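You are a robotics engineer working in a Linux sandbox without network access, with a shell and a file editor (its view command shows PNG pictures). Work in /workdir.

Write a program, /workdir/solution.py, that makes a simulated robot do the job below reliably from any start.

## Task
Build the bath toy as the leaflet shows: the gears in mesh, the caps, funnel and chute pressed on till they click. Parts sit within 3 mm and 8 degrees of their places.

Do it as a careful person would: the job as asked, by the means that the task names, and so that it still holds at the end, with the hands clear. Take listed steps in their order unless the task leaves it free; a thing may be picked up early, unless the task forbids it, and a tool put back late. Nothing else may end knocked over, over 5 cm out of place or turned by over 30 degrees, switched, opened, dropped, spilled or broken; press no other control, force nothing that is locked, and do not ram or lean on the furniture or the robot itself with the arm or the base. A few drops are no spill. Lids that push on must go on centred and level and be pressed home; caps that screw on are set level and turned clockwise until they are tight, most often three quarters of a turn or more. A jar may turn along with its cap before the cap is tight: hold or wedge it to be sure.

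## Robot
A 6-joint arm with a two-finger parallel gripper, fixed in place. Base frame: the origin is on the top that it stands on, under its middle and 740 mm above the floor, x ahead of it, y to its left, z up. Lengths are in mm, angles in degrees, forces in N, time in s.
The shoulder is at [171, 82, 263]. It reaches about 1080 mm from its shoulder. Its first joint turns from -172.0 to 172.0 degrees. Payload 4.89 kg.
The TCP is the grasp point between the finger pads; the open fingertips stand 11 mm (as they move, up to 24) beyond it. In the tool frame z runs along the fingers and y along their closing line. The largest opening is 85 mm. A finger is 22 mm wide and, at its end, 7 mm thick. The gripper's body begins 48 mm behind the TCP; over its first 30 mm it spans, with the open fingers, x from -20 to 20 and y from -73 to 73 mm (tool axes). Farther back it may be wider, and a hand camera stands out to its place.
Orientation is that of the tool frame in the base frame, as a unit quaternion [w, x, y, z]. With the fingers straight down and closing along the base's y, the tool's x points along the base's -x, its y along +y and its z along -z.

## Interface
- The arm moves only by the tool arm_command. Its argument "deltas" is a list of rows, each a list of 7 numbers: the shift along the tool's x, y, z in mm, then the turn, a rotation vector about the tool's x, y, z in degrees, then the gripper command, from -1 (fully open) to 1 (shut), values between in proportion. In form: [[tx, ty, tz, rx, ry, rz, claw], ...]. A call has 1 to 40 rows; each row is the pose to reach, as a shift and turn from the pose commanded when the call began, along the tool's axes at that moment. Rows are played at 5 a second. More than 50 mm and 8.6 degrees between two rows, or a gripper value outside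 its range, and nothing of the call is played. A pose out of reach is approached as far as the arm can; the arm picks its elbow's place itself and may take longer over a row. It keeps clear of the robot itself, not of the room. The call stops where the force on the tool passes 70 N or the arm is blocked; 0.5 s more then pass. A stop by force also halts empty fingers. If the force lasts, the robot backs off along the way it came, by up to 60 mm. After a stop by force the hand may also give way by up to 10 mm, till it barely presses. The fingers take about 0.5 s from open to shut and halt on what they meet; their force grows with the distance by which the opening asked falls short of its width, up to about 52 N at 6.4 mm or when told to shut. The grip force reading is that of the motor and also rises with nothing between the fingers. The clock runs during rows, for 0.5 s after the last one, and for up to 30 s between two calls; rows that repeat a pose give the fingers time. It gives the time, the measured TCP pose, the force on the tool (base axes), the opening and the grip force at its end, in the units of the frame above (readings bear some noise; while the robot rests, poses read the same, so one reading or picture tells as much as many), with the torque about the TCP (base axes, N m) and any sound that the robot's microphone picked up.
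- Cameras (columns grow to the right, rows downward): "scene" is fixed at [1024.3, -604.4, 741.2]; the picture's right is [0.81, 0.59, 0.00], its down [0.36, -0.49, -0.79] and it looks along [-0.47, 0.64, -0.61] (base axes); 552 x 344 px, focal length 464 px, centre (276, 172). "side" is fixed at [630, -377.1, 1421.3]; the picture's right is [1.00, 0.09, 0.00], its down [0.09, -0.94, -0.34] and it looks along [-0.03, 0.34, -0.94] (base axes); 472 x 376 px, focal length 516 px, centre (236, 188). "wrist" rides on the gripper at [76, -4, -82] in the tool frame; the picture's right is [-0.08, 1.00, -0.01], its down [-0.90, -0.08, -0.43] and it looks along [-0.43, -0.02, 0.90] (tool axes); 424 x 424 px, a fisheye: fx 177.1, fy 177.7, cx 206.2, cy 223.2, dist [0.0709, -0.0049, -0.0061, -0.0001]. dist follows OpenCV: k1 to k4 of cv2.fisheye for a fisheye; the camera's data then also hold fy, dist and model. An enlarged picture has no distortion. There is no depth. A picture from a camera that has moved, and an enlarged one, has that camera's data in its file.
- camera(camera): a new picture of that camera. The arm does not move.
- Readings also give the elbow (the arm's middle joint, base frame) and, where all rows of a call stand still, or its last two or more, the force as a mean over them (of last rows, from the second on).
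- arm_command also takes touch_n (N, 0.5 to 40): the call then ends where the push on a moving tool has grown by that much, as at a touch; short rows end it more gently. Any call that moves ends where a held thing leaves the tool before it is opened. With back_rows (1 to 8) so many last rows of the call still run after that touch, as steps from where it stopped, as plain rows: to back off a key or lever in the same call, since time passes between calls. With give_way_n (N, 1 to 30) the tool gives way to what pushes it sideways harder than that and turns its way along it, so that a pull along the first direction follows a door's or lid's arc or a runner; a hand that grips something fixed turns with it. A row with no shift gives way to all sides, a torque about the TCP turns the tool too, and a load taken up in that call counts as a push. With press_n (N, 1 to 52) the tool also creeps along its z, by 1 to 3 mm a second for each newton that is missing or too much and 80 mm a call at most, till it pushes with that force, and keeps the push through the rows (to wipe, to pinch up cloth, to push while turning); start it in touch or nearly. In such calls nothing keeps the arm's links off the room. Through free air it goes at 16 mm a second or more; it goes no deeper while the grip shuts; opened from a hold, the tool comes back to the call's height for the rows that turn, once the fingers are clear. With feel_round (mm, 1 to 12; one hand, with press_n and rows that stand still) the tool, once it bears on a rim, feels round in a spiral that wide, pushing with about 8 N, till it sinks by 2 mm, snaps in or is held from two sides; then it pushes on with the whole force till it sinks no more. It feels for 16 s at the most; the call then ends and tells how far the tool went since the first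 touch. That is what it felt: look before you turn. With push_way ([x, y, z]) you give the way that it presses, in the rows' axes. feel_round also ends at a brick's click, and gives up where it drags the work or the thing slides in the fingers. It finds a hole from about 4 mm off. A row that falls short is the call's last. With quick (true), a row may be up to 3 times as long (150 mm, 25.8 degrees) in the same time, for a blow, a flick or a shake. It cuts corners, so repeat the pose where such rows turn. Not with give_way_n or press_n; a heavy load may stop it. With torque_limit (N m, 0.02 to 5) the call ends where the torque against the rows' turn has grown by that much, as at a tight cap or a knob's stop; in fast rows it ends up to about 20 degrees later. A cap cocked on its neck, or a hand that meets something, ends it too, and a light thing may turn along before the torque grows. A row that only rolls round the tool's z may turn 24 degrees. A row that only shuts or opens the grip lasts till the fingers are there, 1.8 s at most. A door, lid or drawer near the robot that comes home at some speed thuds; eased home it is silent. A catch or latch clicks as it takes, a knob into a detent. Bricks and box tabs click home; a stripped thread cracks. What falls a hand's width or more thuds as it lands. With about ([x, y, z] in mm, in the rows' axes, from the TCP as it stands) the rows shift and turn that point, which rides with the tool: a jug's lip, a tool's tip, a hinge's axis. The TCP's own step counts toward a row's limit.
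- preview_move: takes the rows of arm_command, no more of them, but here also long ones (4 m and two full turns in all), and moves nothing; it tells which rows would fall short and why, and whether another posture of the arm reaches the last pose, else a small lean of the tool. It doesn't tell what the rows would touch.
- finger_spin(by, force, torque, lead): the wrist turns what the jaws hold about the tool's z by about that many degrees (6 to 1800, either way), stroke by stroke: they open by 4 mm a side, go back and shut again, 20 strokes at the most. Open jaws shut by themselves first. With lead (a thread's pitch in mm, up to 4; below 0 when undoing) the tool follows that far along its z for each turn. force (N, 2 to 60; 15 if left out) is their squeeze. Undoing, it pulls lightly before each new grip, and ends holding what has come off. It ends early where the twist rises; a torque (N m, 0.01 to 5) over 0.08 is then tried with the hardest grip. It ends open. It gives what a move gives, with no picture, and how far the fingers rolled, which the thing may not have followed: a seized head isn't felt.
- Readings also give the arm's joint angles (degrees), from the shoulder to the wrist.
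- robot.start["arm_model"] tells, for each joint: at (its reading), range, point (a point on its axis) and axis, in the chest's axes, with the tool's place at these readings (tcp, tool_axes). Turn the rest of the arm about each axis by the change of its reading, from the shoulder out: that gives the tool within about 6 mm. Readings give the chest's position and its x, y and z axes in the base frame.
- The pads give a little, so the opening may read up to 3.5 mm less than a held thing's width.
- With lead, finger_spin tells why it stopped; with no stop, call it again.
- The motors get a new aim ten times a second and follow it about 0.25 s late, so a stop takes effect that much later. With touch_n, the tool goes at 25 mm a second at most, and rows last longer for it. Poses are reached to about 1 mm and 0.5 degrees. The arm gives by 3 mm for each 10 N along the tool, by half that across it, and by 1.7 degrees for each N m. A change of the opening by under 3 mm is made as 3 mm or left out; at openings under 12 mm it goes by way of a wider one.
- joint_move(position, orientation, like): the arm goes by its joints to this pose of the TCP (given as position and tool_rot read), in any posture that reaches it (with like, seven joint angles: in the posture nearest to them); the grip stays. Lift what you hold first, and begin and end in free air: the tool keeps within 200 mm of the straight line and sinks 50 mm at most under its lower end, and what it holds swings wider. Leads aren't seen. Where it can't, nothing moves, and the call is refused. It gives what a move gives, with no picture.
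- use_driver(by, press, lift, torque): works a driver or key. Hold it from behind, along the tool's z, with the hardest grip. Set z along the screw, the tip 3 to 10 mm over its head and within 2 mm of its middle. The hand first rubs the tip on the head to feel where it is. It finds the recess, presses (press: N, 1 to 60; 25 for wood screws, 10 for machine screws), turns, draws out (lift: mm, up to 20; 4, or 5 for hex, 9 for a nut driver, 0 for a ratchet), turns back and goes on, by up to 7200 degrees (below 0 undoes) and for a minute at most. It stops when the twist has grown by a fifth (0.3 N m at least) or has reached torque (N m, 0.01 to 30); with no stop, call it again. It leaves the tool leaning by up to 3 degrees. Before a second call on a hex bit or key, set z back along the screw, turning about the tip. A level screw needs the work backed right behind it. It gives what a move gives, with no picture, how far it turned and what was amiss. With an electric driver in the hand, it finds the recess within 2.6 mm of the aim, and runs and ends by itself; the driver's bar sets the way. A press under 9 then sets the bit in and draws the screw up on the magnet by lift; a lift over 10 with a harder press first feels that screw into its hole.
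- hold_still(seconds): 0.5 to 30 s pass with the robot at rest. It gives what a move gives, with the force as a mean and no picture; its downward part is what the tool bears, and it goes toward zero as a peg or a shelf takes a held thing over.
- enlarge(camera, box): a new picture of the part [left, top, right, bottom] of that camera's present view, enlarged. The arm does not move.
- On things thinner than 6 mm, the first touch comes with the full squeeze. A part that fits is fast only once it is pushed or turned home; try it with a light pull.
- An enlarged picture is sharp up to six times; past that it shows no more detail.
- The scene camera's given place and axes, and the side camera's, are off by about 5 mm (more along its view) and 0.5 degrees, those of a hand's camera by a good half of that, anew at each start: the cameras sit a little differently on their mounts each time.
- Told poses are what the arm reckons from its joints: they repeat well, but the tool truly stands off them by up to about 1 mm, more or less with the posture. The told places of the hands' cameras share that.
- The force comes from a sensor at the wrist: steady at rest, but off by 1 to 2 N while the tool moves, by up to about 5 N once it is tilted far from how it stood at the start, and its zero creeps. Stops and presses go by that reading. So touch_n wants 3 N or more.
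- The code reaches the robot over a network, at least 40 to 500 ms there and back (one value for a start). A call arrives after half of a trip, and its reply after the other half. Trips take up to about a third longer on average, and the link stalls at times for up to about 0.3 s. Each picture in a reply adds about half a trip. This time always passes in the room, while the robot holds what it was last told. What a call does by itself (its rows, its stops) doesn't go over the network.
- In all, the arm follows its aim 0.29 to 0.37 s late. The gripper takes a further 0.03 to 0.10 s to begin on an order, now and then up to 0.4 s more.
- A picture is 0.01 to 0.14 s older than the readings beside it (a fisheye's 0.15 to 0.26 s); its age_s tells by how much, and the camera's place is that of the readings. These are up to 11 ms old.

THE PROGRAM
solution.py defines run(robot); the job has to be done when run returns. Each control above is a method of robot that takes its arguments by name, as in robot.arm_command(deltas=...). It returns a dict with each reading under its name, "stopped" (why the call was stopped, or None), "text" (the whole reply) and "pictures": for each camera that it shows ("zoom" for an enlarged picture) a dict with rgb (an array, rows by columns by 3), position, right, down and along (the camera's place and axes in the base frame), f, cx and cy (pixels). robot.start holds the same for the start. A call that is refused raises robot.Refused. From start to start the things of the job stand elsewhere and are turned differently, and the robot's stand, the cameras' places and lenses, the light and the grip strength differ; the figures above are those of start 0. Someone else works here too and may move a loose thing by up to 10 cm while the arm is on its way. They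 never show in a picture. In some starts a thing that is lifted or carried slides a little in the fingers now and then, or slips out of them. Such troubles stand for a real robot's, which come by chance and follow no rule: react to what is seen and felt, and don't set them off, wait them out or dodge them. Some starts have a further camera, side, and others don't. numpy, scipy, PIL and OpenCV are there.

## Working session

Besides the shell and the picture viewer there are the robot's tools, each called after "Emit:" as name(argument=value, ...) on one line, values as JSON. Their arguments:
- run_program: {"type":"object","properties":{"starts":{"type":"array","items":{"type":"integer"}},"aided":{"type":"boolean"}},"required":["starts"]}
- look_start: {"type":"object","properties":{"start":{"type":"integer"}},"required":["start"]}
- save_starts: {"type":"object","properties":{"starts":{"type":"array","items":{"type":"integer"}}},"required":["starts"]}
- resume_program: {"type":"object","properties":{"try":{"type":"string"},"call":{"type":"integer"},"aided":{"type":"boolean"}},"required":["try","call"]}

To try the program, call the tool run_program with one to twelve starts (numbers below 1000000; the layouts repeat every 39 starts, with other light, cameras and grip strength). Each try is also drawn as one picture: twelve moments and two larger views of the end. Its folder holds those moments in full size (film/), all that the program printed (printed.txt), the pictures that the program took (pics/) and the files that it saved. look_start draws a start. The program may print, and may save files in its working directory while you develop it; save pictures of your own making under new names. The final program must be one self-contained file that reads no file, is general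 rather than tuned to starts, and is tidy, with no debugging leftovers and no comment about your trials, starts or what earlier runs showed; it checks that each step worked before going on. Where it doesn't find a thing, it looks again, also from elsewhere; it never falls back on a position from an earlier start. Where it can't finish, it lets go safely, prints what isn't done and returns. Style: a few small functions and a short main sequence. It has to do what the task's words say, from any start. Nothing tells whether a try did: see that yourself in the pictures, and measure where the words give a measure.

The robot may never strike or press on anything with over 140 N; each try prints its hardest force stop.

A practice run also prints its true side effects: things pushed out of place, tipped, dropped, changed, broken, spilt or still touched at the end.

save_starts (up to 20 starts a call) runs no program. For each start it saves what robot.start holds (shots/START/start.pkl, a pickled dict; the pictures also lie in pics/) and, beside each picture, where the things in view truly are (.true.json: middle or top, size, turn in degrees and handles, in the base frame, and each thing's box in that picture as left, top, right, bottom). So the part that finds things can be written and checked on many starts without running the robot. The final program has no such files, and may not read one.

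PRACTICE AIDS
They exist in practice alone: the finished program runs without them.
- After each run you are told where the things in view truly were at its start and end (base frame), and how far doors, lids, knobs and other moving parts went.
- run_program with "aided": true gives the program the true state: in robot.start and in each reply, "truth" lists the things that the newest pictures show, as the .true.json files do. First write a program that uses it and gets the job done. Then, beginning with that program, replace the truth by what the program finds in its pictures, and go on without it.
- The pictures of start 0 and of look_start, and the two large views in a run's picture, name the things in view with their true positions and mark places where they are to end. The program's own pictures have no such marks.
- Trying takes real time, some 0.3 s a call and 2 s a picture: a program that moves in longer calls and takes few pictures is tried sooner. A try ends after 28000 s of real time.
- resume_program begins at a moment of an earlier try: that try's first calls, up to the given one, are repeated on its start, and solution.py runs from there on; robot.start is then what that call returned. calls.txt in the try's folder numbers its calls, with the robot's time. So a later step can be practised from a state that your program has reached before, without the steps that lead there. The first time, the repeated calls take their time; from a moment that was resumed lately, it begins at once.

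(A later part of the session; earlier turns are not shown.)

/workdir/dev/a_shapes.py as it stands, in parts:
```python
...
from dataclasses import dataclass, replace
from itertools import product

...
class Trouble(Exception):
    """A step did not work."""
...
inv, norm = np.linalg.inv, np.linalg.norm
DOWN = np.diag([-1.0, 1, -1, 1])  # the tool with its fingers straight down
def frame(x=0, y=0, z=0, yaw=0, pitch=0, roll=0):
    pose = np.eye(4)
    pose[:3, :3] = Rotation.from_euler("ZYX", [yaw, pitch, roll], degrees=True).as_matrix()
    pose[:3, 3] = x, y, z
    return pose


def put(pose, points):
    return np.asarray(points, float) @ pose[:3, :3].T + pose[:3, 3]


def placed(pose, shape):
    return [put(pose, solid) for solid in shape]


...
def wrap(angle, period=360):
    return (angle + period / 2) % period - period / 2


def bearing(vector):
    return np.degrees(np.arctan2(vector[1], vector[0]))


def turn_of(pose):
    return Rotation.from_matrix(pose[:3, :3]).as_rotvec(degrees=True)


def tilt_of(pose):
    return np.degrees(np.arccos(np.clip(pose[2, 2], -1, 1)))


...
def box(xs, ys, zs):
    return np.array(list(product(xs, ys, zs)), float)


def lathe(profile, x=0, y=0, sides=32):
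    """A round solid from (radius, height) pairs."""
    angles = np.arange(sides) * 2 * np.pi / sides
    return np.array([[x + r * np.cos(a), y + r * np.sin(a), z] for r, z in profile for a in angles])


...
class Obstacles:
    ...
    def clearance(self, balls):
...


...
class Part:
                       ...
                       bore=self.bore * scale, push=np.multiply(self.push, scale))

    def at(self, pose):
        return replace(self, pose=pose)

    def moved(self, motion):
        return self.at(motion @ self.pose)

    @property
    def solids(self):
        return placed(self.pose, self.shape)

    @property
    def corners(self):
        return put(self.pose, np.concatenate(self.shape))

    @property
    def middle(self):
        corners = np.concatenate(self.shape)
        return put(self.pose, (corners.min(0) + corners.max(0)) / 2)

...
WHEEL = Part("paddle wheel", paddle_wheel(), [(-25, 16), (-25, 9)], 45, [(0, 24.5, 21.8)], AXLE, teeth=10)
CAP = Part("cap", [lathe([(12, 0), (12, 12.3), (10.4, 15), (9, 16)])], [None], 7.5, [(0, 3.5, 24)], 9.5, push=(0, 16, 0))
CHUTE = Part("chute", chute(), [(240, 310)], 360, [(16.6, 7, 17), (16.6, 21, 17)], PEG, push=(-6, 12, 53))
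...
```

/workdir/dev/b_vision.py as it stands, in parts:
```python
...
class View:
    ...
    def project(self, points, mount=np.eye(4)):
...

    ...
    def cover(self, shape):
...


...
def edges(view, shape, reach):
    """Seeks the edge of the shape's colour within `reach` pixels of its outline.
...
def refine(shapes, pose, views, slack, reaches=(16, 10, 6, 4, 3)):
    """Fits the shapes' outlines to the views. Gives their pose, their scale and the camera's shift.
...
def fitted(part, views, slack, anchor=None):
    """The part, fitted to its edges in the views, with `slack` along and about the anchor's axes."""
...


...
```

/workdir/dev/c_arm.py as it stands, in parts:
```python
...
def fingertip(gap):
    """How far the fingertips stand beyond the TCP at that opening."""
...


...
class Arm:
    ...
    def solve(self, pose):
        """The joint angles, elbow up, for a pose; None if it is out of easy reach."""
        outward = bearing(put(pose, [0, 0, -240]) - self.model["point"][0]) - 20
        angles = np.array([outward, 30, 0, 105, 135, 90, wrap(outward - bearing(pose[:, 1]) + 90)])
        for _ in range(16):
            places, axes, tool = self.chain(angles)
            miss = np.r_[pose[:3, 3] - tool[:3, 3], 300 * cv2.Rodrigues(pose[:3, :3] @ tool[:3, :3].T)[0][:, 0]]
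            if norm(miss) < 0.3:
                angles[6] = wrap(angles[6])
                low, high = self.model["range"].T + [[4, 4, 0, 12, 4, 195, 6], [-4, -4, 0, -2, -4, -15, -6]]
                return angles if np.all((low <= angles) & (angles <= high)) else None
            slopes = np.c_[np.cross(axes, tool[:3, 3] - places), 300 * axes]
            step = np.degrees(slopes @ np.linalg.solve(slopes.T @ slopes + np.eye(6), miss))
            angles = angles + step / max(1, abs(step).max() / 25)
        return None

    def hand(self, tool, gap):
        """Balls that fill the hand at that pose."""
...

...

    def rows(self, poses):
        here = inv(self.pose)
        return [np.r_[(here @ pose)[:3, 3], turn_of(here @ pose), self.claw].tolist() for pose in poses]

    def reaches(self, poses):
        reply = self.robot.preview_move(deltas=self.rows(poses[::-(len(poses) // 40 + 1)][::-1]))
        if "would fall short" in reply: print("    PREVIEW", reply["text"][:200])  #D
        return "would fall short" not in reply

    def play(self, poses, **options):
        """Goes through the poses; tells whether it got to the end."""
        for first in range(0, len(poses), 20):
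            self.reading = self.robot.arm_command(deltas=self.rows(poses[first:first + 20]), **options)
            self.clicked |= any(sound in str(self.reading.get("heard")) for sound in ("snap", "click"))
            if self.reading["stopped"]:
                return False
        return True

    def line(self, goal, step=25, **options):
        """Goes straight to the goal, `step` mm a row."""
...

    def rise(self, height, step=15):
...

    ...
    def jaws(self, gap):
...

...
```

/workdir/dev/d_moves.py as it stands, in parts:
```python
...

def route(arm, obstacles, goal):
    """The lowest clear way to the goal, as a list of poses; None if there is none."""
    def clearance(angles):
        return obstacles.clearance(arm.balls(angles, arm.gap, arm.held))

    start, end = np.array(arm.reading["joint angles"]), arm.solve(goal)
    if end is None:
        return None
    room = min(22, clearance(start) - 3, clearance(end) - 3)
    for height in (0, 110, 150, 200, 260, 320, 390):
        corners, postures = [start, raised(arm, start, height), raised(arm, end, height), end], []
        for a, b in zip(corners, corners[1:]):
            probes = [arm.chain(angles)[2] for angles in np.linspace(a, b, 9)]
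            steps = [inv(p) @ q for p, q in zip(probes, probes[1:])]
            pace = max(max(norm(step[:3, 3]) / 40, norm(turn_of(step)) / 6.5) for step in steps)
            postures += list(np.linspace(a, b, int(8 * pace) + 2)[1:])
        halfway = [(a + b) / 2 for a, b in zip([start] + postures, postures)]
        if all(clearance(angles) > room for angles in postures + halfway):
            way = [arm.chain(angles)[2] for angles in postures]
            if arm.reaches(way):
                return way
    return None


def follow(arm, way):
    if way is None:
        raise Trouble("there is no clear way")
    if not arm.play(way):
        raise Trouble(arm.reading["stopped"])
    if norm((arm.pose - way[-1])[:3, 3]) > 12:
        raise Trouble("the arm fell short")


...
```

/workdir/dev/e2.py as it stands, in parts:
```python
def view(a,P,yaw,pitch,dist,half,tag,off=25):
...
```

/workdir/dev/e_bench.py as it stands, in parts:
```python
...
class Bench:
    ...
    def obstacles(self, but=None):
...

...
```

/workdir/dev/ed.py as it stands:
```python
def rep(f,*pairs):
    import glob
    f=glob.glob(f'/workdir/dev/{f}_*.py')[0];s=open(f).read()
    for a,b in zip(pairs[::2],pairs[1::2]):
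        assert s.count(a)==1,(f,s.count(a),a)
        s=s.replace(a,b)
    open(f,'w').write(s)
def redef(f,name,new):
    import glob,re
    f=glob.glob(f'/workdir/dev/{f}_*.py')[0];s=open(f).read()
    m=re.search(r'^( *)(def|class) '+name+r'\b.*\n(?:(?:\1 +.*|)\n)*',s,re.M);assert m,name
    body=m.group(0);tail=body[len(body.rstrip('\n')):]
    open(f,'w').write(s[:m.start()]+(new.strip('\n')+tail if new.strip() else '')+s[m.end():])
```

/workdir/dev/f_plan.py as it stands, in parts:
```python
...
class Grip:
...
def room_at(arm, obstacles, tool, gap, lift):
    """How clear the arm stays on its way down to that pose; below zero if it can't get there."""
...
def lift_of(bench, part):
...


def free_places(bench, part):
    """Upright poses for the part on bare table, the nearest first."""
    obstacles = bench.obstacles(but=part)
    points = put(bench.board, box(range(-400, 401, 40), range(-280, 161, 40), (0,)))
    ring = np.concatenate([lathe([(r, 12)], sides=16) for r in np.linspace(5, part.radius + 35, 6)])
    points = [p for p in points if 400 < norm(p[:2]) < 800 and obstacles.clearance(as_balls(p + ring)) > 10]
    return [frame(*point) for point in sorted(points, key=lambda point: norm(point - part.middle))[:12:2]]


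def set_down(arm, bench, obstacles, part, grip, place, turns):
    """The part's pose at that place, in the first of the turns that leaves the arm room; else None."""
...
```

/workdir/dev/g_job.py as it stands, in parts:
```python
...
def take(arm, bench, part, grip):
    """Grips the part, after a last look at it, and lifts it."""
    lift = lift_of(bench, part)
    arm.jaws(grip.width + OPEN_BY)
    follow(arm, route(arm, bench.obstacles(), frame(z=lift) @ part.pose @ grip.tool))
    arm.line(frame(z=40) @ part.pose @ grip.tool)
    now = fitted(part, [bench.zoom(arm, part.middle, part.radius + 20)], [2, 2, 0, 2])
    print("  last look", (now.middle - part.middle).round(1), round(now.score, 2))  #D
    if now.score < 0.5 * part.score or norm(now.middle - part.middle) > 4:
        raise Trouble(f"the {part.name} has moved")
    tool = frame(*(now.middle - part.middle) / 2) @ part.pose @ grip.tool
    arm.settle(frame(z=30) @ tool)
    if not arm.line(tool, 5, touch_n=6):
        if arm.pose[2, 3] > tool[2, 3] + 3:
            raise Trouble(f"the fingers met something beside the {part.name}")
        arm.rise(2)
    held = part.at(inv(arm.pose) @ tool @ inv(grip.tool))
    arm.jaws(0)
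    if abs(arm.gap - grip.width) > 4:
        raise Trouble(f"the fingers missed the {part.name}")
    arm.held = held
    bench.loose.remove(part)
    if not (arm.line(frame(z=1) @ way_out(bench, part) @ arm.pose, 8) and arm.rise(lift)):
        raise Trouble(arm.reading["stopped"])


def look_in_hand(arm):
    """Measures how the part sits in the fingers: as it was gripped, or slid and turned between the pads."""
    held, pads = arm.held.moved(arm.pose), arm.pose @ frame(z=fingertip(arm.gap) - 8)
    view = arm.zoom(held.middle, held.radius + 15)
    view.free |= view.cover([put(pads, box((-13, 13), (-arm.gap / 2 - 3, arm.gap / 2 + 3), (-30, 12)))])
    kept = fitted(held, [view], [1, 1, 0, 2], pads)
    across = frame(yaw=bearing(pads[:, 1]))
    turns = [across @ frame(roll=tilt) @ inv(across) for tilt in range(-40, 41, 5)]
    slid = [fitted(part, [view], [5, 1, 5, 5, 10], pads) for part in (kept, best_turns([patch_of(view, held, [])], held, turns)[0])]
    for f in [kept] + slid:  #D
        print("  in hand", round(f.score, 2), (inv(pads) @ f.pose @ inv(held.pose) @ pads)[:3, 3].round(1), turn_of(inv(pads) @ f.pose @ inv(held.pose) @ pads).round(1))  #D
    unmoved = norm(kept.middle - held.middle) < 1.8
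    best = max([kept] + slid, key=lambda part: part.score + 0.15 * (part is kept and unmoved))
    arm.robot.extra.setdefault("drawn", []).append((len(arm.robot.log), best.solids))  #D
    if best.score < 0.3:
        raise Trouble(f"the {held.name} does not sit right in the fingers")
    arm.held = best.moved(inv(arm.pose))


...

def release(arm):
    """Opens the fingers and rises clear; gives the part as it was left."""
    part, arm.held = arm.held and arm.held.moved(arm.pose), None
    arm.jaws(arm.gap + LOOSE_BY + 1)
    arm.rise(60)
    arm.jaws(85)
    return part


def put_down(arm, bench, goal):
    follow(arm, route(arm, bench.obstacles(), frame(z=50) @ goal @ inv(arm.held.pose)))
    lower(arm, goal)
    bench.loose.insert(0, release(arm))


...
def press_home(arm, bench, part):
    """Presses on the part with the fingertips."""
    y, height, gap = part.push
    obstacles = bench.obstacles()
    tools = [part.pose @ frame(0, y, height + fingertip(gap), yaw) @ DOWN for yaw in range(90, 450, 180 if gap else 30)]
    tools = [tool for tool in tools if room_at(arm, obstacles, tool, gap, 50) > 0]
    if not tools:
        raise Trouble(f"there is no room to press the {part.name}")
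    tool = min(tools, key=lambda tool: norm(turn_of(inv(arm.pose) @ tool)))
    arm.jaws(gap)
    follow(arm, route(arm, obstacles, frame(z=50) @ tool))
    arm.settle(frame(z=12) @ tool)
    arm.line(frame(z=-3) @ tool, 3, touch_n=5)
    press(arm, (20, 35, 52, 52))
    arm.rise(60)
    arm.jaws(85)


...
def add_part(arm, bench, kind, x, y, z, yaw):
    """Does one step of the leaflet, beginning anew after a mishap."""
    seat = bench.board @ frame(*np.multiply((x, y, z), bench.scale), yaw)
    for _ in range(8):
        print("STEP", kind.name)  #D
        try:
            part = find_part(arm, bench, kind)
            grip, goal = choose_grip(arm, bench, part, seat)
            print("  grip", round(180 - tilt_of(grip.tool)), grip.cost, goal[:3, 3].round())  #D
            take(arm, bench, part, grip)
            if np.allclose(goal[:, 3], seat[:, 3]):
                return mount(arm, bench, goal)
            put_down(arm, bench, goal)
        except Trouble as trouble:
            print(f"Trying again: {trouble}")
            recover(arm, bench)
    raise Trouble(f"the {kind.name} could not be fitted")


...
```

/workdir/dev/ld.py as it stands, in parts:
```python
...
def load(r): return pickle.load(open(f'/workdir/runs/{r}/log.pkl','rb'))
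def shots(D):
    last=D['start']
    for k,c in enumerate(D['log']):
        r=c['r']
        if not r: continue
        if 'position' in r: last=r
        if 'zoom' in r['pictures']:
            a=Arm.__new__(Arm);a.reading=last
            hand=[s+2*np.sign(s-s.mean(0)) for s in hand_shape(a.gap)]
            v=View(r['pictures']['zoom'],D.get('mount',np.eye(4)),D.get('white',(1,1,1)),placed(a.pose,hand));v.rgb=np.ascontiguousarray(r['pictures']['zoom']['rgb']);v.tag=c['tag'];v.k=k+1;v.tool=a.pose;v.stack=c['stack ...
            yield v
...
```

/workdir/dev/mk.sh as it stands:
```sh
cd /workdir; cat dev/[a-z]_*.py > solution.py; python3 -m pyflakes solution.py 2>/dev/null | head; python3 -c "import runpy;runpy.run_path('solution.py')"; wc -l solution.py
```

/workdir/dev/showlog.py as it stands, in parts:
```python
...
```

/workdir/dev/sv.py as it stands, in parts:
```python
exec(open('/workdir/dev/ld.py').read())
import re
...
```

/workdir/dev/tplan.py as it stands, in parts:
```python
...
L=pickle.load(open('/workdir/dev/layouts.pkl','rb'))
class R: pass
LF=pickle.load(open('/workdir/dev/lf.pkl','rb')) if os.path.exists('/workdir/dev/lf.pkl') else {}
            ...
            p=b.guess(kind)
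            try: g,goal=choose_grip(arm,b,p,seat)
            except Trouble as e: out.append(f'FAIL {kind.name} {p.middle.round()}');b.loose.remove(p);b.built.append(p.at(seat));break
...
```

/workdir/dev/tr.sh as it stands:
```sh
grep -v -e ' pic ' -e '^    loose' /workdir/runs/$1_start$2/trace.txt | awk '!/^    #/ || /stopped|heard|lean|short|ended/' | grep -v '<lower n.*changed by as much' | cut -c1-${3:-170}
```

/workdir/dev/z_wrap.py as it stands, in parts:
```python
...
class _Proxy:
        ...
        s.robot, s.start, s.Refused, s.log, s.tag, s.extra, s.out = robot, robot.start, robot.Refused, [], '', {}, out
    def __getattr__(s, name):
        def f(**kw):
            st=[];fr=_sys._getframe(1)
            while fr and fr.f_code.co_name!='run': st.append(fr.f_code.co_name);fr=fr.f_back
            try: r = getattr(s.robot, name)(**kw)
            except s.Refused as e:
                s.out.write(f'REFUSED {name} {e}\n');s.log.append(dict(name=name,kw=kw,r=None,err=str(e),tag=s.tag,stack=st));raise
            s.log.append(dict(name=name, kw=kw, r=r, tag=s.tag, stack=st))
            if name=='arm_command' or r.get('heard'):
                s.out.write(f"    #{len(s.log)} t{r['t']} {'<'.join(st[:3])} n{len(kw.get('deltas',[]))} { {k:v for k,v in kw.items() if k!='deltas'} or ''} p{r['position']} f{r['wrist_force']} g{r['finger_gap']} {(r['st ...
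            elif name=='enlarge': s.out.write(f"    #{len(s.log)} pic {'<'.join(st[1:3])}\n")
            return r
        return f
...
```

View /tmp/m.png

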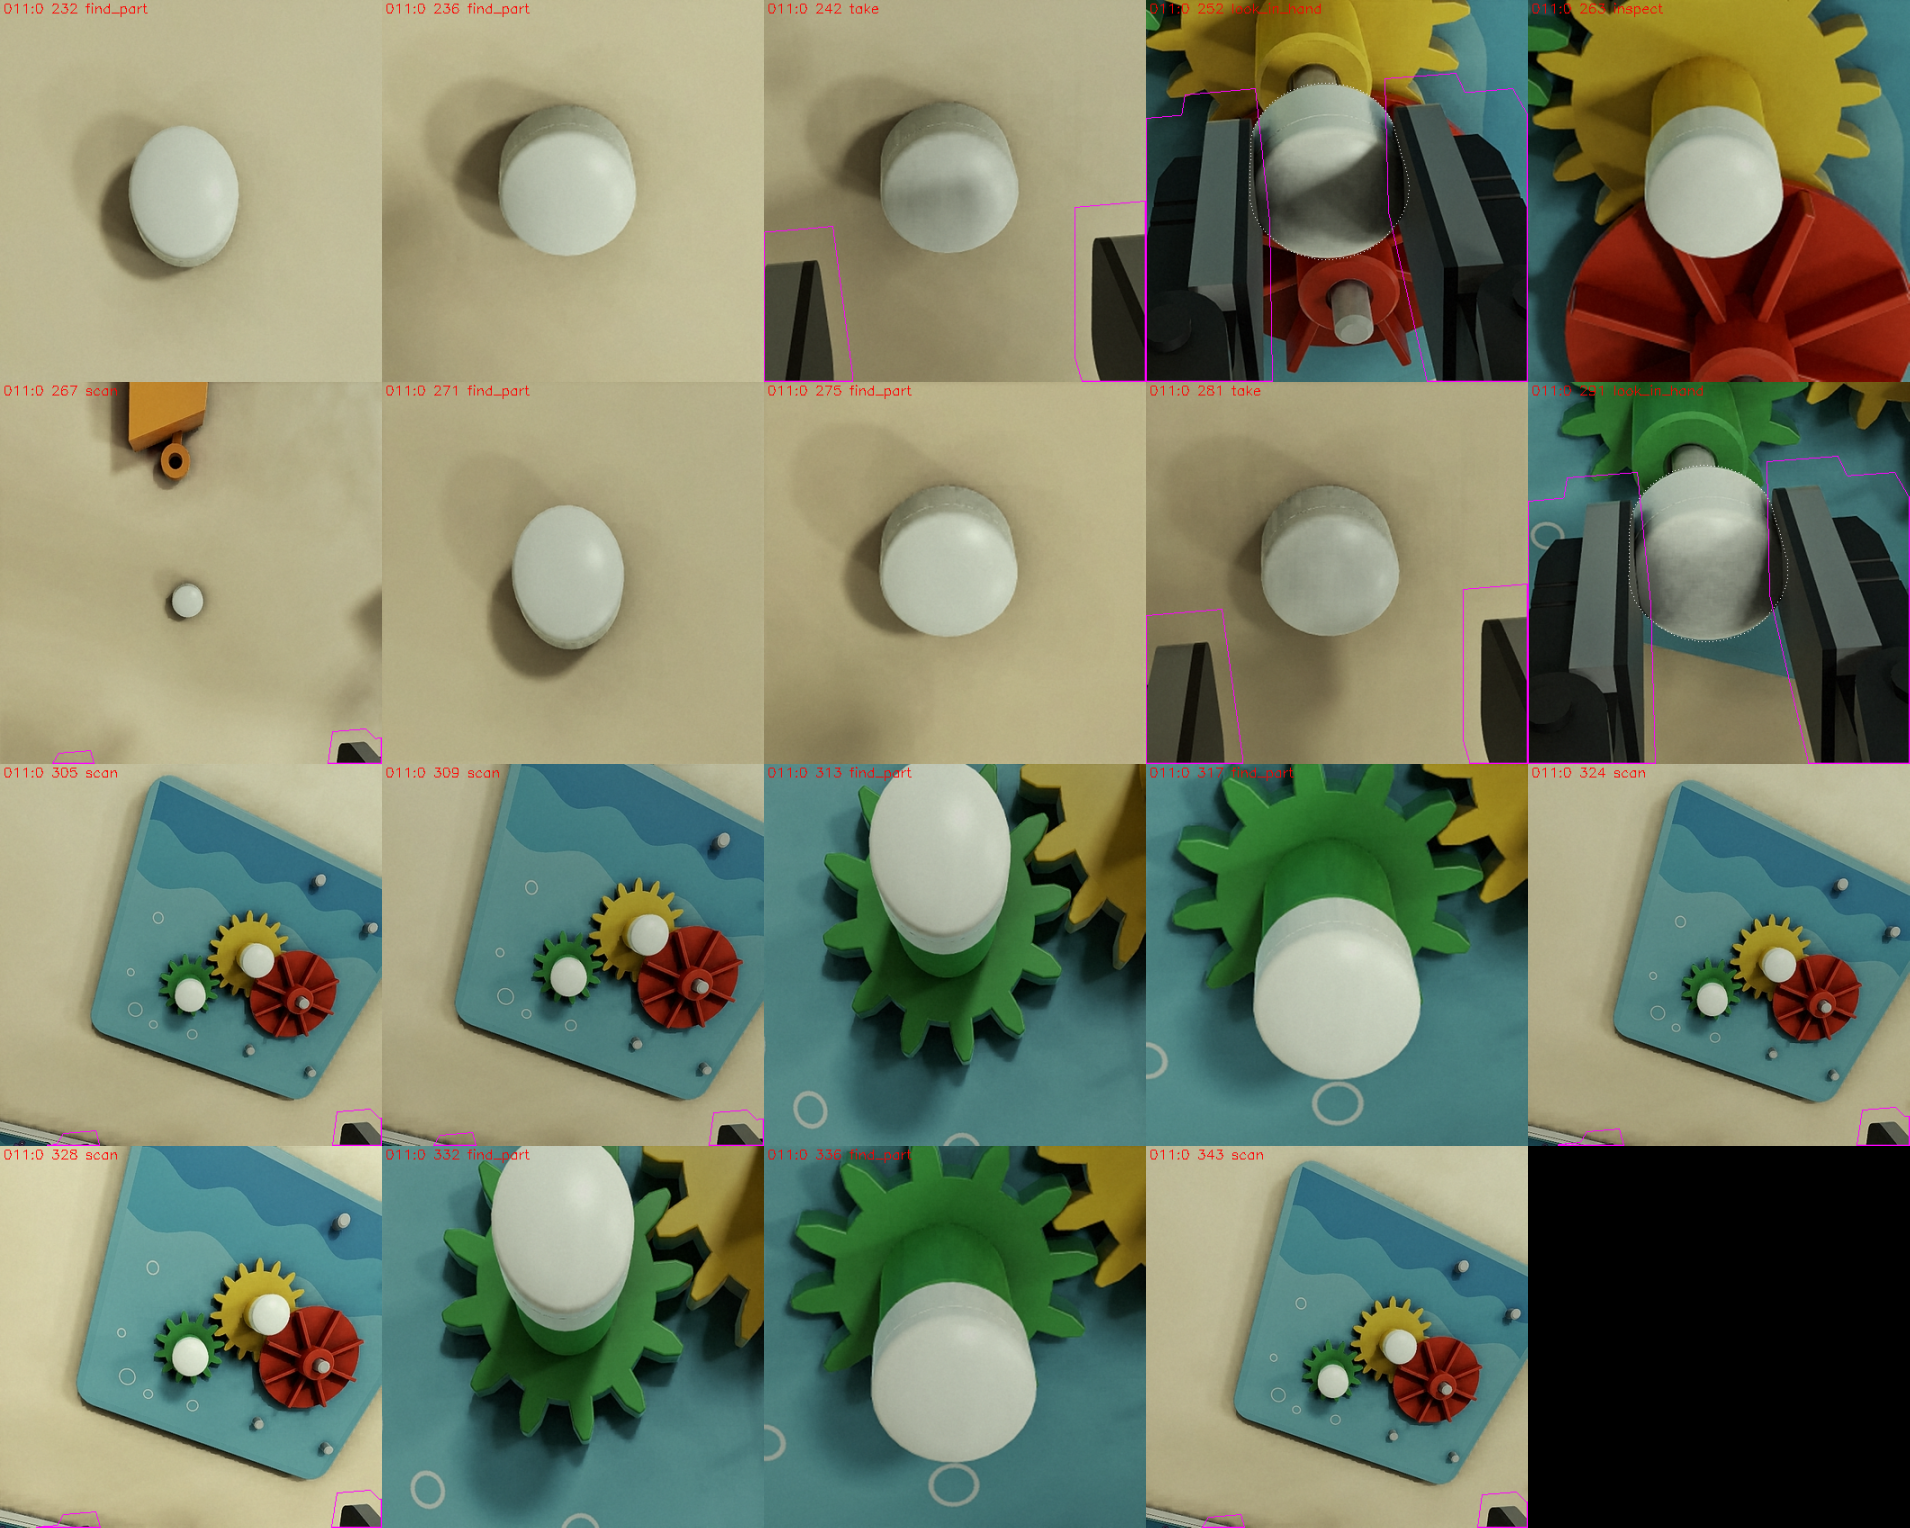

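```bash
cd /workdir && cat > /tmp/a.py <<'E'
exec(open('/workdir/dev/ld.py').read())
seen=set()
for r in ['011_start8','011_start35','012_start8']:
    D=load(r)
    for c in D['log']:
        if c['name']=='preview_move' and c['r']:
            import re
            t=re.sub(r'[\d.\-]+','N',c['r']['text'])
            t=re.sub(r'(N, )+','N, ',t)
            if t[:60]+t[-60:] not in seen:
                seen.add(t[:60]+t[-60:]);print(r,len(c['kw']['deltas']),{k:v for k,v in c['r'].items() if k not in('text','pictures')}.__repr__()[:700]);print()
        if c['r'] and any('out of reach' in k for k in c['r']): print('OUT',c['r']['text'][:600])
E
python3 /tmp/a.py | head -60
```

```text
011_start8 12 {'stopped': None, 'every row is in reach': ''}

011_start8 18 {'stopped': None, 'would fall short': "row 15, 16, 17, 18 (row 15: the arm would meet the robot's body; short by 18.0 mm and 1.0 degrees; no clear posture reaches the last pose from here; it does with the tool turned by [-5.0, 14.0, 0.0] degrees about the base axes)"}

011_start8 21 {'stopped': None, 'would fall short': "row 21 (row 21: the arm would meet the robot's body; short by 33.0 mm and 0.0 degrees; no clear posture reaches the last pose from here; it does with the tool turned by [-4.0, 14.0, 0.0] degrees about the base axes)"}

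OUT t: 287.4
position: [210.2, -98.1, 52.7]
tool_rot: [-0.183, 0.453, 0.867, 0.097]
wrist_force: [0.4, -0.1, -0.8]
wrist_torque: [0.05, 0.12, 0.07]
finger_gap: 38.9
grasp_force: 0.0
joint angles: [-70.4, 3.7, 0.0, 158.8, 139.3, 96.0, -14.0]
elbow: [76.1, -24.2, 687.0]
out of reach, approached as far as the arm can: row 3 (row 3: the arm would meet the robot's body; short by 6.0 mm and 0.0 degrees)
joints allow a turn about the tool's z of: [180.0, -160.0]
chest position: [-0.0, 0.1, 263.0]
chest axes: [[1.0, 0.0, 0.0], [0.0, 1.0, 0.0], [0.0, 0.0, 1.0]]
OUT t: 318.8
position: [211.9, -96.1, 35.0]
tool_rot: [-0.206, 0.215, 0.954, 0.045]
wrist_force: [0.8, -0.5, -0.3]
wrist_torque: [0.08, 0.13, 0.03]
finger_gap: 39.2
grasp_force: 0.1
joint angles: [-58.5, 12.3, 0.0, 158.8, 150.5, 103.1, -30.7]
elbow: [113.0, -74.2, 677.8]
out of reach, approached as far as the arm can: row 6 (row 6: the arm would meet the robot's body; short by 4.0 mm and 0.0 degrees)
joints allow a turn about the tool's z of: [0.0, -140.0]
chest position: [-0.0, 0.1, 263.0]
chest axes: [[1.0, 0.0, 0.0], [0.0, 1.0, 0.0], [0.0, 0.0, 1.0]]
OUT t: 343.9
position: [204.6, -91.3, 72.2]
tool_rot: [-0.204, 0.211, 0.955, 0.047]
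wrist_force: [1.0, 0.1, -0.7]
wrist_torque: [-0.01, 0.2, 0.06]
finger_gap: 38.9
grasp_force: 0.1
joint angles: [-59.5, -2.2, 0.0, 158.7, 136.3, 103.3, -32.2]
elbow: [58.1, 17.0, 688.0]
out of reach, approached as far as the arm can: row 3 (row 3: the arm would meet the robot's body; short by 5.0 mm and 0.0 degrees)
joints allow a turn about the tool's z of: [200.0, -140.0]
chest position: [-0.0, 0.1, 263.0]
chest axes: [[1.0, 0.0, 0.0], [0.0, 1.0, 0.0], [0.0, 0.0, 1.0]]
stops so far: 1, the hardest at 126 N
OUT t: 346.2
position: [204.6, -91.2, 72.4]
tool_rot: [-0.203, 0.211, 0.955, 0.046]
wrist_force: [1.0, -0.1, -0.5]
wrist_torque: [0.02, 0.17, 0.05]
finger_gap: 38.9
grasp_force: 0.0
joint angles: [-59.5, -2.3, 0.0, 158.8, 136.3, 103.2, -32.2]
elbow: [56.9, 18.1, 687.9]
out of reach, approached as far as the arm can: row 1 (row 1: the arm would meet the robot's body; short by 7.0 mm and 0.0 degrees)
joints allow a turn about the tool's z of: [200.0, -140.0]
chest position: [-0.0, 0.1, 263.0]
chest axes: [[1.0, 0.0, 0.0], [0.0, 1.0, 0.0], [0.0, 0.0, 1.0]]
stops so far: 1, the hardest at 126 NTraceback (most recent call last):
  File "/tmp/a.py", line 12, in <module>
    if c['r'] and any('out of reach' in k for k in c['r']): print('OUT',c['r']['text'][:600])
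                                                            ~~~~~^^^^^^^^^^^^^^^^^^^^^^^^^^^^
BrokenPipeError: [Errno 32] Broken pipe
```

```bash
cd /workdir && cat > /tmp/b.py <<'E'
exec(open('/workdir/dev/ld.py').read())
D=load('011_start0');V={v.k:v for v in shots(D)}
sc=D['scale']
def cap(r,h,top=16):
    return [lathe([(r,0)]+[(r*np.cos(a),h+(top-h)*np.sin(a)) for a in np.radians([0,15,30,45,60,75,89])])]
sets=[([232,236,242],[880.2,45,0]),([271,275,281],[235.1,298.7,0]),([317,336,313,332],[637.3,140.8,53])]
for r in (11.8,12,12.2):
  for h in (11,12,13,14,15):
    out=[]
    for ks,p in sets:
        views=[V[k] for k in ks]
        pose,_,_=refine([cap(r,h)],frame(*p),views,[5,5,5])
        res=[]
        for v in views:
            pts,n,px,st=edges(v,placed(pose,cap(r,h)),4)
            res+=list(((v.project(pts)-px)*n).sum(1))
        out.append(f'z{pose[2,3]:.1f} e{np.mean(np.minimum(np.abs(res),2)):.2f}')
    print(r,h,out)
print(D['board'][2,3],sc)
E
python3 /tmp/b.py; tail -30 runs/011_start0/printed.txt
```

```text
11.8 11 ['z1.0 e1.35', 'z1.4 e1.36', 'z55.6 e1.46']
11.8 12 ['z0.2 e1.30', 'z0.6 e1.29', 'z54.7 e1.47']
11.8 13 ['z-0.7 e1.12', 'z-0.3 e1.06', 'z53.8 e1.40']
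11.8 14 ['z-1.6 e0.86', 'z-1.1 e0.95', 'z52.9 e1.07']
11.8 15 ['z-2.5 e1.01', 'z-2.1 e1.04', 'z52.0 e1.18']
12 11 ['z0.5 e1.01', 'z0.8 e0.92', 'z55.0 e1.26']
12 12 ['z-0.4 e0.75', 'z0.0 e0.64', 'z54.1 e1.08']
12 13 ['z-1.1 e0.49', 'z-0.7 e0.54', 'z53.4 e0.74']
12 14 ['z-2.0 e0.75', 'z-1.6 e0.72', 'z52.5 e0.95']
12 15 ['z-3.0 e0.89', 'z-2.6 e0.86', 'z51.7 e1.05']
12.2 11 ['z-0.0 e0.42', 'z0.4 e0.45', 'z54.5 e0.72']
12.2 12 ['z-0.7 e0.35', 'z-0.3 e0.55', 'z53.8 e0.57']
12.2 13 ['z-1.6 e0.72', 'z-1.1 e0.82', 'z53.0 e0.93']
12.2 14 ['z-2.5 e0.89', 'z-2.1 e0.99', 'z52.0 e1.05']
12.2 15 ['z-3.6 e0.92', 'z-3.3 e1.00', 'z51.0 e1.08']
-0.5325853568987426 1.0013983049225414
Trying again: there is no room to press the cap
Trying again: the cap can't be gripped where it lies
Trying again: the cap can't be gripped where it lies
Trying again: the cap can't be gripped where it lies
Trying again: the cap can't be gripped where it lies
Trying again: the cap can't be gripped where it lies
Trying again: the cap can't be gripped where it lies
Trying again: the cap can't be gripped where it lies
Not done: cap, cap, chute, funnel (the cap could not be fitted). cpu 19
```

```bash
cd /workdir && cat > /tmp/e.py <<'E'
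exec(open('/workdir/dev/ed.py').read())
rep('a','[(12, 0), (12, 12.3), (10.4, 15), (9, 16)]','[(12.1, 0), (12.1, 12.4), (10.7, 13.9), (7, 15.3), (1, 16)]')
redef('c','rows','''
    def rows(self, poses):
        rows, last = [], np.zeros(3)
        for step in inv(self.pose) @ poses:
            turn = turn_of(step)
            last = min(turn, turn * (1 - 360 / (norm(turn) + 1e-9)), key=lambda way: norm(way - last))
            rows.append(np.r_[step[:3, 3], last, self.claw].tolist())
        return rows
''')
redef('c','reaches','''
    def shortfall(self, poses):
        """Why the arm would fall short on its way through the poses; empty if it would not."""
        reply = self.robot.preview_move(deltas=self.rows(poses[::-(len(poses) // 40 + 1)][::-1]))
        if "would fall short" in reply: print("    PREVIEW", reply["text"][:200])  #D
        return reply.get("would fall short", "")
''')
rep('c','''            if self.reading["stopped"]:
                return False''','''            if self.reading["stopped"] or "out of reach" in self.reading["text"]:
                return False''')
rep('d','''            if arm.reaches(way):
                return way
''','''            shortfall = arm.shortfall(way + list(then))
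            if not shortfall:
                return way
            if "no clear posture" in shortfall:
                break
''','def route(arm, obstacles, goal):\n    """The lowest clear way to the goal, as a list of poses; None if there is none."""',
'def route(arm, obstacles, goal, then=()):\n    """The lowest clear way to the goal from which the arm can go on to the poses in `then`; else None."""',
'''    if not arm.play(way):
        raise Trouble(arm.reading["stopped"])
    if norm((arm.pose - way[-1])[:3, 3]) > 12:
        raise Trouble("the arm fell short")
''','''    if not arm.play(way) or norm((arm.pose - way[-1])[:3, 3]) > 12:
        raise Trouble(arm.reading["stopped"] or "the arm fell short")
''')
E
python3 /tmp/e.py; python3 - <<'E'
import pickle
s=pickle.load(open('/workdir/shots/0/start.pkl','rb'));print(s['arm_model'])
E
sh dev/tr.sh 011 35 200 | sed -n '/STEP chute/,$p' | head -40; sh dev/tr.sh 011 35 250 | grep -B12 -A12 'left the tool'
```

```text
{'at': [-53.71, 12.08, 0.0, 91.22, 103.3, 90.0, -53.74], 'range': [[-170.0, 170.0], [-95.0, 112.0], [0.0, 0.0], [2.0, 164.0], [-66.0, 273.0], [-170.0, 170.0], [-175.0, 175.0]], 'point': [[60.0, 0.0, 0.0], [171.2, 81.7, 0.0], [171.2, 81.7, 0.0], [118.3, -67.6, 415.6], [344.1, -375.1, 325.4], [446.4, -299.9, 325.4], [505.6, -380.5, 225.4]], 'axis': [[0.0, 0.0, 1.0], [0.8061, 0.5918, 0.0], [0.0, 0.0, 0.0], [0.8061, 0.5918, 0.0], [-0.8061, -0.5918, 0.0], [-0.5918, 0.8061, 0.0], [0.0, 0.0, -1.0]], 'slides': [False, False, False, False, False, False, False], 'tcp': [505.6, -380.5, 83.4], 'tool_axes': [[-1.0, -0.0004, 0.0], [-0.0004, 1.0, 0.0], [0.0, 0.0, -1.0]]}
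STEP chute
    upright 0.9 [117.8 451.6  -6.6] 0.81 [118.4 450.8  -7.2]
  found chute [120.  461.2   7.1] tilt 0 score 0.81
  grip 0 4.0 [199. 570.  12.]
  last look [-0.2 -0.1  0. ] 0.83
    PREVIEW would fall short: row 16, 17, 18, 19, 20, 21, 22 (row 16: joint 6 at its end (1 is at the shoulder); short by 2.0 mm and 99.0 degrees; another posture of the arm reaches the last pose)
    PREVIEW would fall short: row 16, 17, 18, 19, 20, 21, 22, 23 (row 16: joint 6 at its end (1 is at the shoulder); short by 2.0 mm and 106.0 degrees; another posture of the arm reaches the last pose
    PREVIEW would fall short: row 17, 18, 19, 20, 21, 22, 23, 24, 25 (row 17: joint 6 at its end (1 is at the shoulder); short by 2.0 mm and 106.0 degrees; another posture of the arm reaches the last 
    PREVIEW would fall short: row 18, 19, 20, 21, 22, 23, 24, 25, 26 (row 18: joint 6 at its end (1 is at the shoulder); short by 3.0 mm and 99.0 degrees; another posture of the arm reaches the last p
    PREVIEW would fall short: row 19, 20, 21, 22, 23, 24, 25, 26, 27, 28 (row 19: joint 6 at its end (1 is at the shoulder); short by 3.0 mm and 99.0 degrees; another posture of the arm reaches the la
Trying again: there is no clear way
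  lower 1.4 [  53.6 -233.7]
STEP chute
    upright 0.89 [165.  372.2  -5.7] 0.97 [164.3 372.6  -7.2]
  found chute [169.5 381.8   7.2] tilt 0 score 0.97
  grip 0 8.0 [199. 570.  12.]
  last look [-0.2  0.   0. ] 0.98
    PREVIEW would fall short: row 15, 16, 17, 18, 19, 20 (row 15: joint 6 at its end (1 is at the shoulder); short by 2.0 mm and 89.0 degrees; another posture of the arm reaches the last pose)
    PREVIEW would fall short: row 15, 16, 17, 18, 19, 20 (row 15: joint 6 at its end (1 is at the shoulder); short by 2.0 mm and 89.0 degrees; another posture of the arm reaches the last pose)
    PREVIEW would fall short: row 15, 16, 17, 18, 19, 20 (row 15: joint 6 at its end (1 is at the shoulder); short by 2.0 mm and 89.0 degrees; another posture of the arm reaches the last pose)
    PREVIEW would fall short: row 16, 17, 18, 19, 20, 21 (row 16: joint 6 at its end (1 is at the shoulder); short by 2.0 mm and 82.0 degrees; another posture of the arm reaches the last pose)
    PREVIEW would fall short: row 17, 18, 19, 20, 21, 22, 23 (row 17: joint 6 at its end (1 is at the shoulder); short by 2.0 mm and 82.0 degrees; another posture of the arm reaches the last pose)
    PREVIEW would fall short: row 18, 19, 20, 21, 22, 23, 24, 25 (row 18: joint 6 at its end (1 is at the shoulder); short by 2.0 mm and 89.0 degrees; another posture of the arm reaches the last pose)
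    PREVIEW would fall short: row 19, 20, 21, 22, 23, 24, 25, 26, 27 (row 19: joint 6 at its end (1 is at the shoulder); short by 2.0 mm and 89.0 degrees; another posture of the arm reaches the last p
Trying again: there is no clear way
  lower -0.1 [  54.1 -233.6]
STEP chute
    upright 0.89 [165.2 372.6  -4.7] 0.97 [164.9 372.8  -7.5]
  found chute [170.1 381.9   6.9] tilt 0 score 0.97
  grip 0 8.0 [199. 570.  12.]
  last look [-0.3 -0.1  0. ] 0.98
    PREVIEW would fall short: row 15, 16, 17, 18, 19, 20 (row 15: joint 6 at its end (1 is at the shoulder); short by 2.0 mm and 89.0 degrees; another posture of the arm reaches the last pose)
    PREVIEW would fall short: row 15, 16, 17, 18, 19, 20 (row 15: joint 6 at its end (1 is at the shoulder); short by 2.0 mm and 89.0 degrees; another posture of the arm reaches the last pose)
    PREVIEW would fall short: row 15, 16, 17, 18, 19, 20 (row 15: joint 6 at its end (1 is at the shoulder); short by 2.0 mm and 89.0 degrees; another posture of the arm reaches the last pose)
    PREVIEW would fall short: row 16, 17, 18, 19, 20, 21 (row 16: joint 6 at its end (1 is at the shoulder); short by 2.0 mm and 82.0 degrees; another posture of the arm reaches the last pose)
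    PREVIEW would fall short: row 17, 18, 19, 20, 21, 22, 23 (row 17: joint 6 at its end (1 is at the shoulder); short by 2.0 mm and 82.0 degrees; another posture of the arm reaches the last pose)
    PREVIEW would fall short: row 18, 19, 20, 21, 22, 23, 24, 25 (row 18: joint 6 at its end (1 is at the shoulder); short by 2.0 mm and 89.0 degrees; another posture of the arm reaches the last pose)
    PREVIEW would fall short: row 19, 20, 21, 22, 23, 24, 25, 26, 27 (row 19: joint 6 at its end (1 is at the shoulder); short by 2.0 mm and 89.0 degrees; another posture of the arm reaches the last p
Trying again: there is no clear way
  lower -0.6 [  55.  -233.6]
    PREVIEW would fall short: row 15, 16, 17, 18, 19, 20, 21, 22, 23 (row 15: joint 6 at its end (1 is at the shoulder); short by 6.0 mm and 129.0 degrees; another posture of the arm reaches the last pose)
    PREVIEW would fall short: row 15, 16, 17, 18, 19, 20, 21, 22, 23 (row 15: joint 6 at its end (1 is at the shoulder); short by 6.0 mm and 129.0 degrees; another posture of the arm reaches the last pose)
    PREVIEW would fall short: row 15, 16, 17, 18, 19, 20, 21, 22, 23, 24 (row 15: joint 6 at its end (1 is at the shoulder); short by 6.0 mm and 129.0 degrees; another posture of the arm reaches the last pose)
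    PREVIEW would fall short: row 15, 16, 17, 18, 19, 20, 21, 22, 23, 24 (row 15: joint 6 at its end (1 is at the shoulder); short by 6.0 mm and 123.0 degrees; another posture of the arm reaches the last pose)
    PREVIEW would fall short: row 15, 16, 17, 18, 19, 20, 21, 22, 23, 24, 25 (row 15: joint 6 at its end (1 is at the shoulder); short by 6.0 mm and 123.0 degrees; another posture of the arm reaches the last pose
board [110.8  606.19  -6.86] 1.0255 [1.12 1.76 0.92] [-0.07 -0.1  -0.21] [1.   0.96 0.97 0.94 0.98 0.98 0.95 0.99]
white [1.0369493 1.0315776 0.9327044]
STEP large gear
    upright 0.95 [259.6 625.6  -7.5] 0.84 [260.1 625.4  -6.4]
  found large gear [260.1 625.4  11. ] tilt 0 score 0.84
  grip 0 0.0 [121. 612.  12.]
  last look [0.2 0.  0. ] 0.84
    #140 t110.5 play<follow<bring n6  p[121.5, 612.2, 123.6] f[0.5, 0.0, 0.0] g0.0 stopped in row 6: the held thing left the tool; the commanded pose is  
Trying again: stopped in row 6: the held thing left the tool; the commanded pose is now the measured one
STEP large gear
    upright 0.92 [326.7 675.3  -8. ] 0.84 [327.7 675.   -6.3]
  found large gear [327.7 675.   11.1] tilt 0 score 0.84
  grip 0 0.0 [121. 612.  12.]
  last look [0.1 0.1 0. ] 0.8
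  in hand 0.87 [ 0.1 -0.1  0. ] [ 0.  -0.  -0.5]
  in hand 0.93 [-0.2 -0.   0.8] [ 0.  -0.4 -0.6]
  in hand 0.93 [-0.3 -0.   0.8] [-0.  -0.4 -0.6]
  lower 0.7 [0.3 0.2]
  inspect [0.5 0.4 0.1] 0.9
STEP small gear
    upright 0.82 [114.8 880.9  -6.3] 0.91 [115.1 880.5  -6.5]
```

```bash
cd /workdir && cat > /tmp/e.py <<'E'
exec(open('/workdir/dev/ed.py').read())
rep('a','from itertools import product','from itertools import islice, product')
rep('c','[-4, -4, 0, -2, -4, -15, -6]','[-4, -4, 0, -6.5, -4, -15, -6]')
redef('f','grips','''
def grips(part, pitches):
    """The ways to hold the part with the fingers leaning by one of these angles."""
    yaws, rolls = ((0, 180), range(-20, 21, 10)) if part.symmetry == 360 else (range(0, 360, 15), (0,))
    for rank, (y, floor, width) in enumerate(part.grips):
        for yaw, pitch, roll, aside in product(yaws, pitches, rolls if any(pitches) else (0,), (0, -4, 4)):
            shift, lean = np.clip(pitch / 6, -5, 5), np.radians(abs(pitch))
            pivot = frame(0, y, floor + 6 * np.cos(lean) + (11 - abs(shift)) * np.sin(lean), yaw)
            tool = pivot @ frame(aside, pitch=pitch, roll=roll) @ DOWN @ frame(shift, 0, 6 - fingertip(width))
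            yield Grip(tool, width, 4 * rank + abs(pitch) / 3 + 2 * abs(roll) + abs(aside))
''')
rep('f','''
    @property
    def slanted(self):
        return tilt_of(self.tool) < 179
''','')
redef('f','choose_grip','''
def usable_grips(arm, bench, obstacles, part, pitches):
    """The grips for which the arm has room where the part lies, the best first."""
    options = []
    for grip in grips(part, pitches):
        tool = part.pose @ grip.tool
        room = obstacles.clearance(arm.hand(tool, grip.width + OPEN_BY))
        if room > 0.5:
            roll = abs(wrap(bearing(tool[:, 1]) - bearing(arm.pose[:, 1])))
            options.append((grip.cost - 1.5 * min(room, 6) + roll / 90, grip))
    for _, grip in sorted(options, key=lambda option: option[0]):
        if room_at(arm, obstacles, part.pose @ grip.tool, grip.width + OPEN_BY, lift_of(bench, part)) > 0:
            yield grip


def straight_plans(arm, bench, obstacles, part, seat):
    """The grips that bring the part to its seat, each with the part's pose there."""
    for grip in usable_grips(arm, bench, obstacles, part, [0]):
        goal = set_down(arm, bench, obstacles, part, grip, seat, np.arange(0, 360, part.symmetry))
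        if goal is not None:
            yield grip, goal


def detours(arm, bench, obstacles, part, seat):
    """The grips that bring the part to a place where it can be gripped better, each with its pose there."""
    places = free_places(bench, part)
    turns = bearing(seat[:, 0]) + np.arange(-90, 91 if part.symmetry == 360 else 270, 30)
    for grip in islice(usable_grips(arm, bench, obstacles, part, range(-60, 61, 12)), 40):
        for place in places:
            goal = set_down(arm, bench, obstacles, part, grip, place, turns)
            if goal is not None and any(straight_plans(arm, bench, obstacles, part.at(goal), seat)):
                yield grip, goal
                break


def choose_grip(arm, bench, part, seat):
    """A grip, the pose to which it brings the part, and the arm's way to above the part."""
    for plans in (straight_plans, detours):
        for grip, goal in islice(plans(arm, bench, bench.obstacles(but=part), part, seat), 15):
            tool = part.pose @ grip.tool
            way = route(arm, bench.obstacles(), frame(z=lift_of(bench, part)) @ tool, [frame(z=-3) @ tool])
            if way is not None:
                return grip, goal, way
    raise Trouble(f"the {part.name} can't be gripped where it lies")
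''')
rep('g','''    lift = lift_of(bench, part)
    arm.jaws(grip.width + OPEN_BY)
    follow(arm, route(arm, bench.obstacles(), frame(z=lift) @ part.pose @ grip.tool))
''','''    arm.jaws(grip.width + OPEN_BY)
''','''    if not arm.line(tool, 5, touch_n=6):
        if arm.pose[2, 3] > tool[2, 3] + 3:
            raise Trouble(f"the fingers met something beside the {part.name}")
        arm.rise(2)
    held = part.at(inv(arm.pose) @ tool @ inv(grip.tool))
    arm.jaws(0)
    if abs(arm.gap - grip.width) > 4:
        raise Trouble(f"the fingers missed the {part.name}")
''','''    free = arm.line(tool, 5, touch_n=6)
    if norm((arm.pose - tool)[:3, 3]) > 3:
        raise Trouble(f"the fingers did not get down beside the {part.name}")
    if not free:
        arm.rise(2)
    held = part.at(inv(arm.pose) @ tool @ inv(grip.tool))
    for gap in (grip.width - 1, 0):
        arm.jaws(gap)
        if abs(arm.gap - grip.width) > 4 or norm(arm.reading["wrist_force"]) > 20:
            raise Trouble(f"the fingers missed the {part.name}")
''','''arm.rise(lift)):
        raise Trouble(arm.reading["stopped"])''','''arm.rise(lift_of(bench, part))):
        raise Trouble(f"the {part.name} could not be lifted")''',
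'''    view.free |= view.cover([put(pads, box((-13, 13), (-arm.gap / 2 - 3, arm.gap / 2 + 3), (-30, 12)))])
''','','''    for f in [kept] + slid:  #D''','''    if held.name == CAP.name: slid = [fitted(kept, [view], [5, 1, 5], pads)]
    arm.robot.truth_in_hand(arm)  #D
    for f in [kept] + slid:  #D''',
'''    obstacles = bench.obstacles()
    tools = [part''','''    obstacles = bench.obstacles(but=part)
    tools = [part''','''    follow(arm, route(arm, obstacles, frame(z=50) @ tool))''','''    follow(arm, route(arm, bench.obstacles(), frame(z=50) @ tool))''',
'''    bench.loose.insert(0, release(arm))
    if len(part.push) and not''','''    release(arm)
    bench.loose.insert(0, part)
    if len(part.push) and not''',
'''            grip, goal = choose_grip(arm, bench, part, seat)
''','''            grip, goal, way = choose_grip(arm, bench, part, seat)
            follow(arm, way)
''')
rep('z','''    def __getattr__(s, name):''','''    def truth_in_hand(s, arm):
        t=s.log[-1]['r'].get('truth')
        if not t: return
        t=t['things'] if isinstance(t,dict) else t
        h=arm.held.moved(arm.pose);c=h.corners;m=(c.min(0)+c.max(0))/2 if h.symmetry<360 else h.middle
        t=min(t,key=lambda t:norm(np.subtract(t['centre'],m)))
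        s.out.write(f"  TRUTH {t['name']} d{(arm.pose[:3,:3].T@np.subtract(t['centre'],m)).round(1)} tilt {t['tilt']}\\n")
    def __getattr__(s, name):''')
E
python3 /tmp/e.py; sed -i 's/try: g,goal=choose_grip(arm,b,p,seat)/try: g,goal,_=choose_grip(arm,b,p,seat)/; s/^class R: pass/class R:\n    def preview_move(s,**k): return {}/' dev/tplan.py; sh dev/mk.sh; nproc; (for i in 0 1 2 3; do OMP_NUM_THREADS=1 OPENBLAS_NUM_THREADS=1 python3 dev/tplan.py $(seq $i 4 38) > /tmp/p$i.txt 2>&1 & done; wait); cat /tmp/p[0-3].txt | sort -n
```

```text
1218 solution.py
2
0 2.2 large gear c0 out10; MOVE chute p48 c16 r135; chute c4; funnel c4
1 4.7 MOVE large gear p12 c4 r919; chute c4; funnel c4
2 1.5 chute c4; funnel c4
3 1.3 chute c4; funnel c4
4 1.4 chute c4; funnel c4
5 1.5 chute c4 out6; funnel c4
6 5.5 MOVE large gear p12 c4 r953; chute c4; funnel c4
7 1.4 chute c4; funnel c4 out6
8 2.7 paddle wheel c4 out4; MOVE cap p36 c12 r176; funnel c4
9 2.6 MOVE cap p12 c4 r264; funnel c4
10 3.3 MOVE cap p12 c4 r288; chute c4; funnel c4
11 2.3 MOVE chute p24 c12 r185; funnel c4
12 1.4 large gear c0 out10; chute c4; funnel c4
13 2.4 MOVE chute p12 c4 r918; chute c4; funnel c4
14 1.3 paddle wheel c0 out2; chute c4 out4; funnel c4
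15 7.0 MOVE large gear p36 c12 r170; MOVE small gear p12 c4 r942; chute c4; funnel c4
16 2.9 MOVE cap p12 c4 r286; chute c4; funnel c4
17 4.6 MOVE large gear p12 c4 r284; MOVE chute p12 c4 r276; chute c4; funnel c4
18 3.7 small gear c4 out18; MOVE paddle wheel p12 c4 r931; cap c4 out2; chute c4 out4; funnel c4
19 1.9 FAIL cap [375. 355.   6.]; chute c4; funnel c4
20 8.4 large gear c0 out8; MOVE small gear p12 c4 r288; paddle wheel c0 out10; cap c4 out2; MOVE cap p36 c12 r327; chute c4; funnel c4
21 1.4 small gear c4 out14; chute c4; funnel c4
22 2.2 cap c4 out4; MOVE cap p12 c4 r284; chute c4 out22; funnel c4
23 3.6 small gear c0 out6; MOVE chute p10 c20 r955; chute c4; funnel c4
24 2.8 chute c4; MOVE funnel p0 c0 r904; funnel c4
25 1.5 small gear c4; chute c4; funnel c4
26 5.1 MOVE cap p24 c8 r970; chute c4; funnel c4
27 11.7 FAIL chute [ 229. -186.    6.]; FAIL funnel [ 132. -351.    7.]
28 2.3 small gear c0 out16; MOVE cap p36 c12 r138; funnel c4
29 4.0 MOVE small gear p12 c4 r288; chute c4; funnel c4
30 2.2 chute c4; MOVE funnel p12 c16 r572; funnel c4
31 2.0 paddle wheel c0 out4; MOVE cap p24 c8 r229; chute c4; funnel c4
32 3.5 MOVE paddle wheel p12 c4 r938; chute c0 out8; funnel c4
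33 5.8 MOVE large gear p12 c4 r275; MOVE cap p12 c4 r939; chute c4; funnel c4
34 3.6 MOVE cap p24 c8 r207; MOVE chute p12 c4 r292; funnel c4
35 0.6 paddle wheel c0 out8; chute c4 out32; funnel c4
36 3.1 MOVE large gear p12 c4 r363; cap c4; funnel c4
37 1.3 chute c4; funnel c4
38 1.4 large gear c0 out22; funnel c4
```

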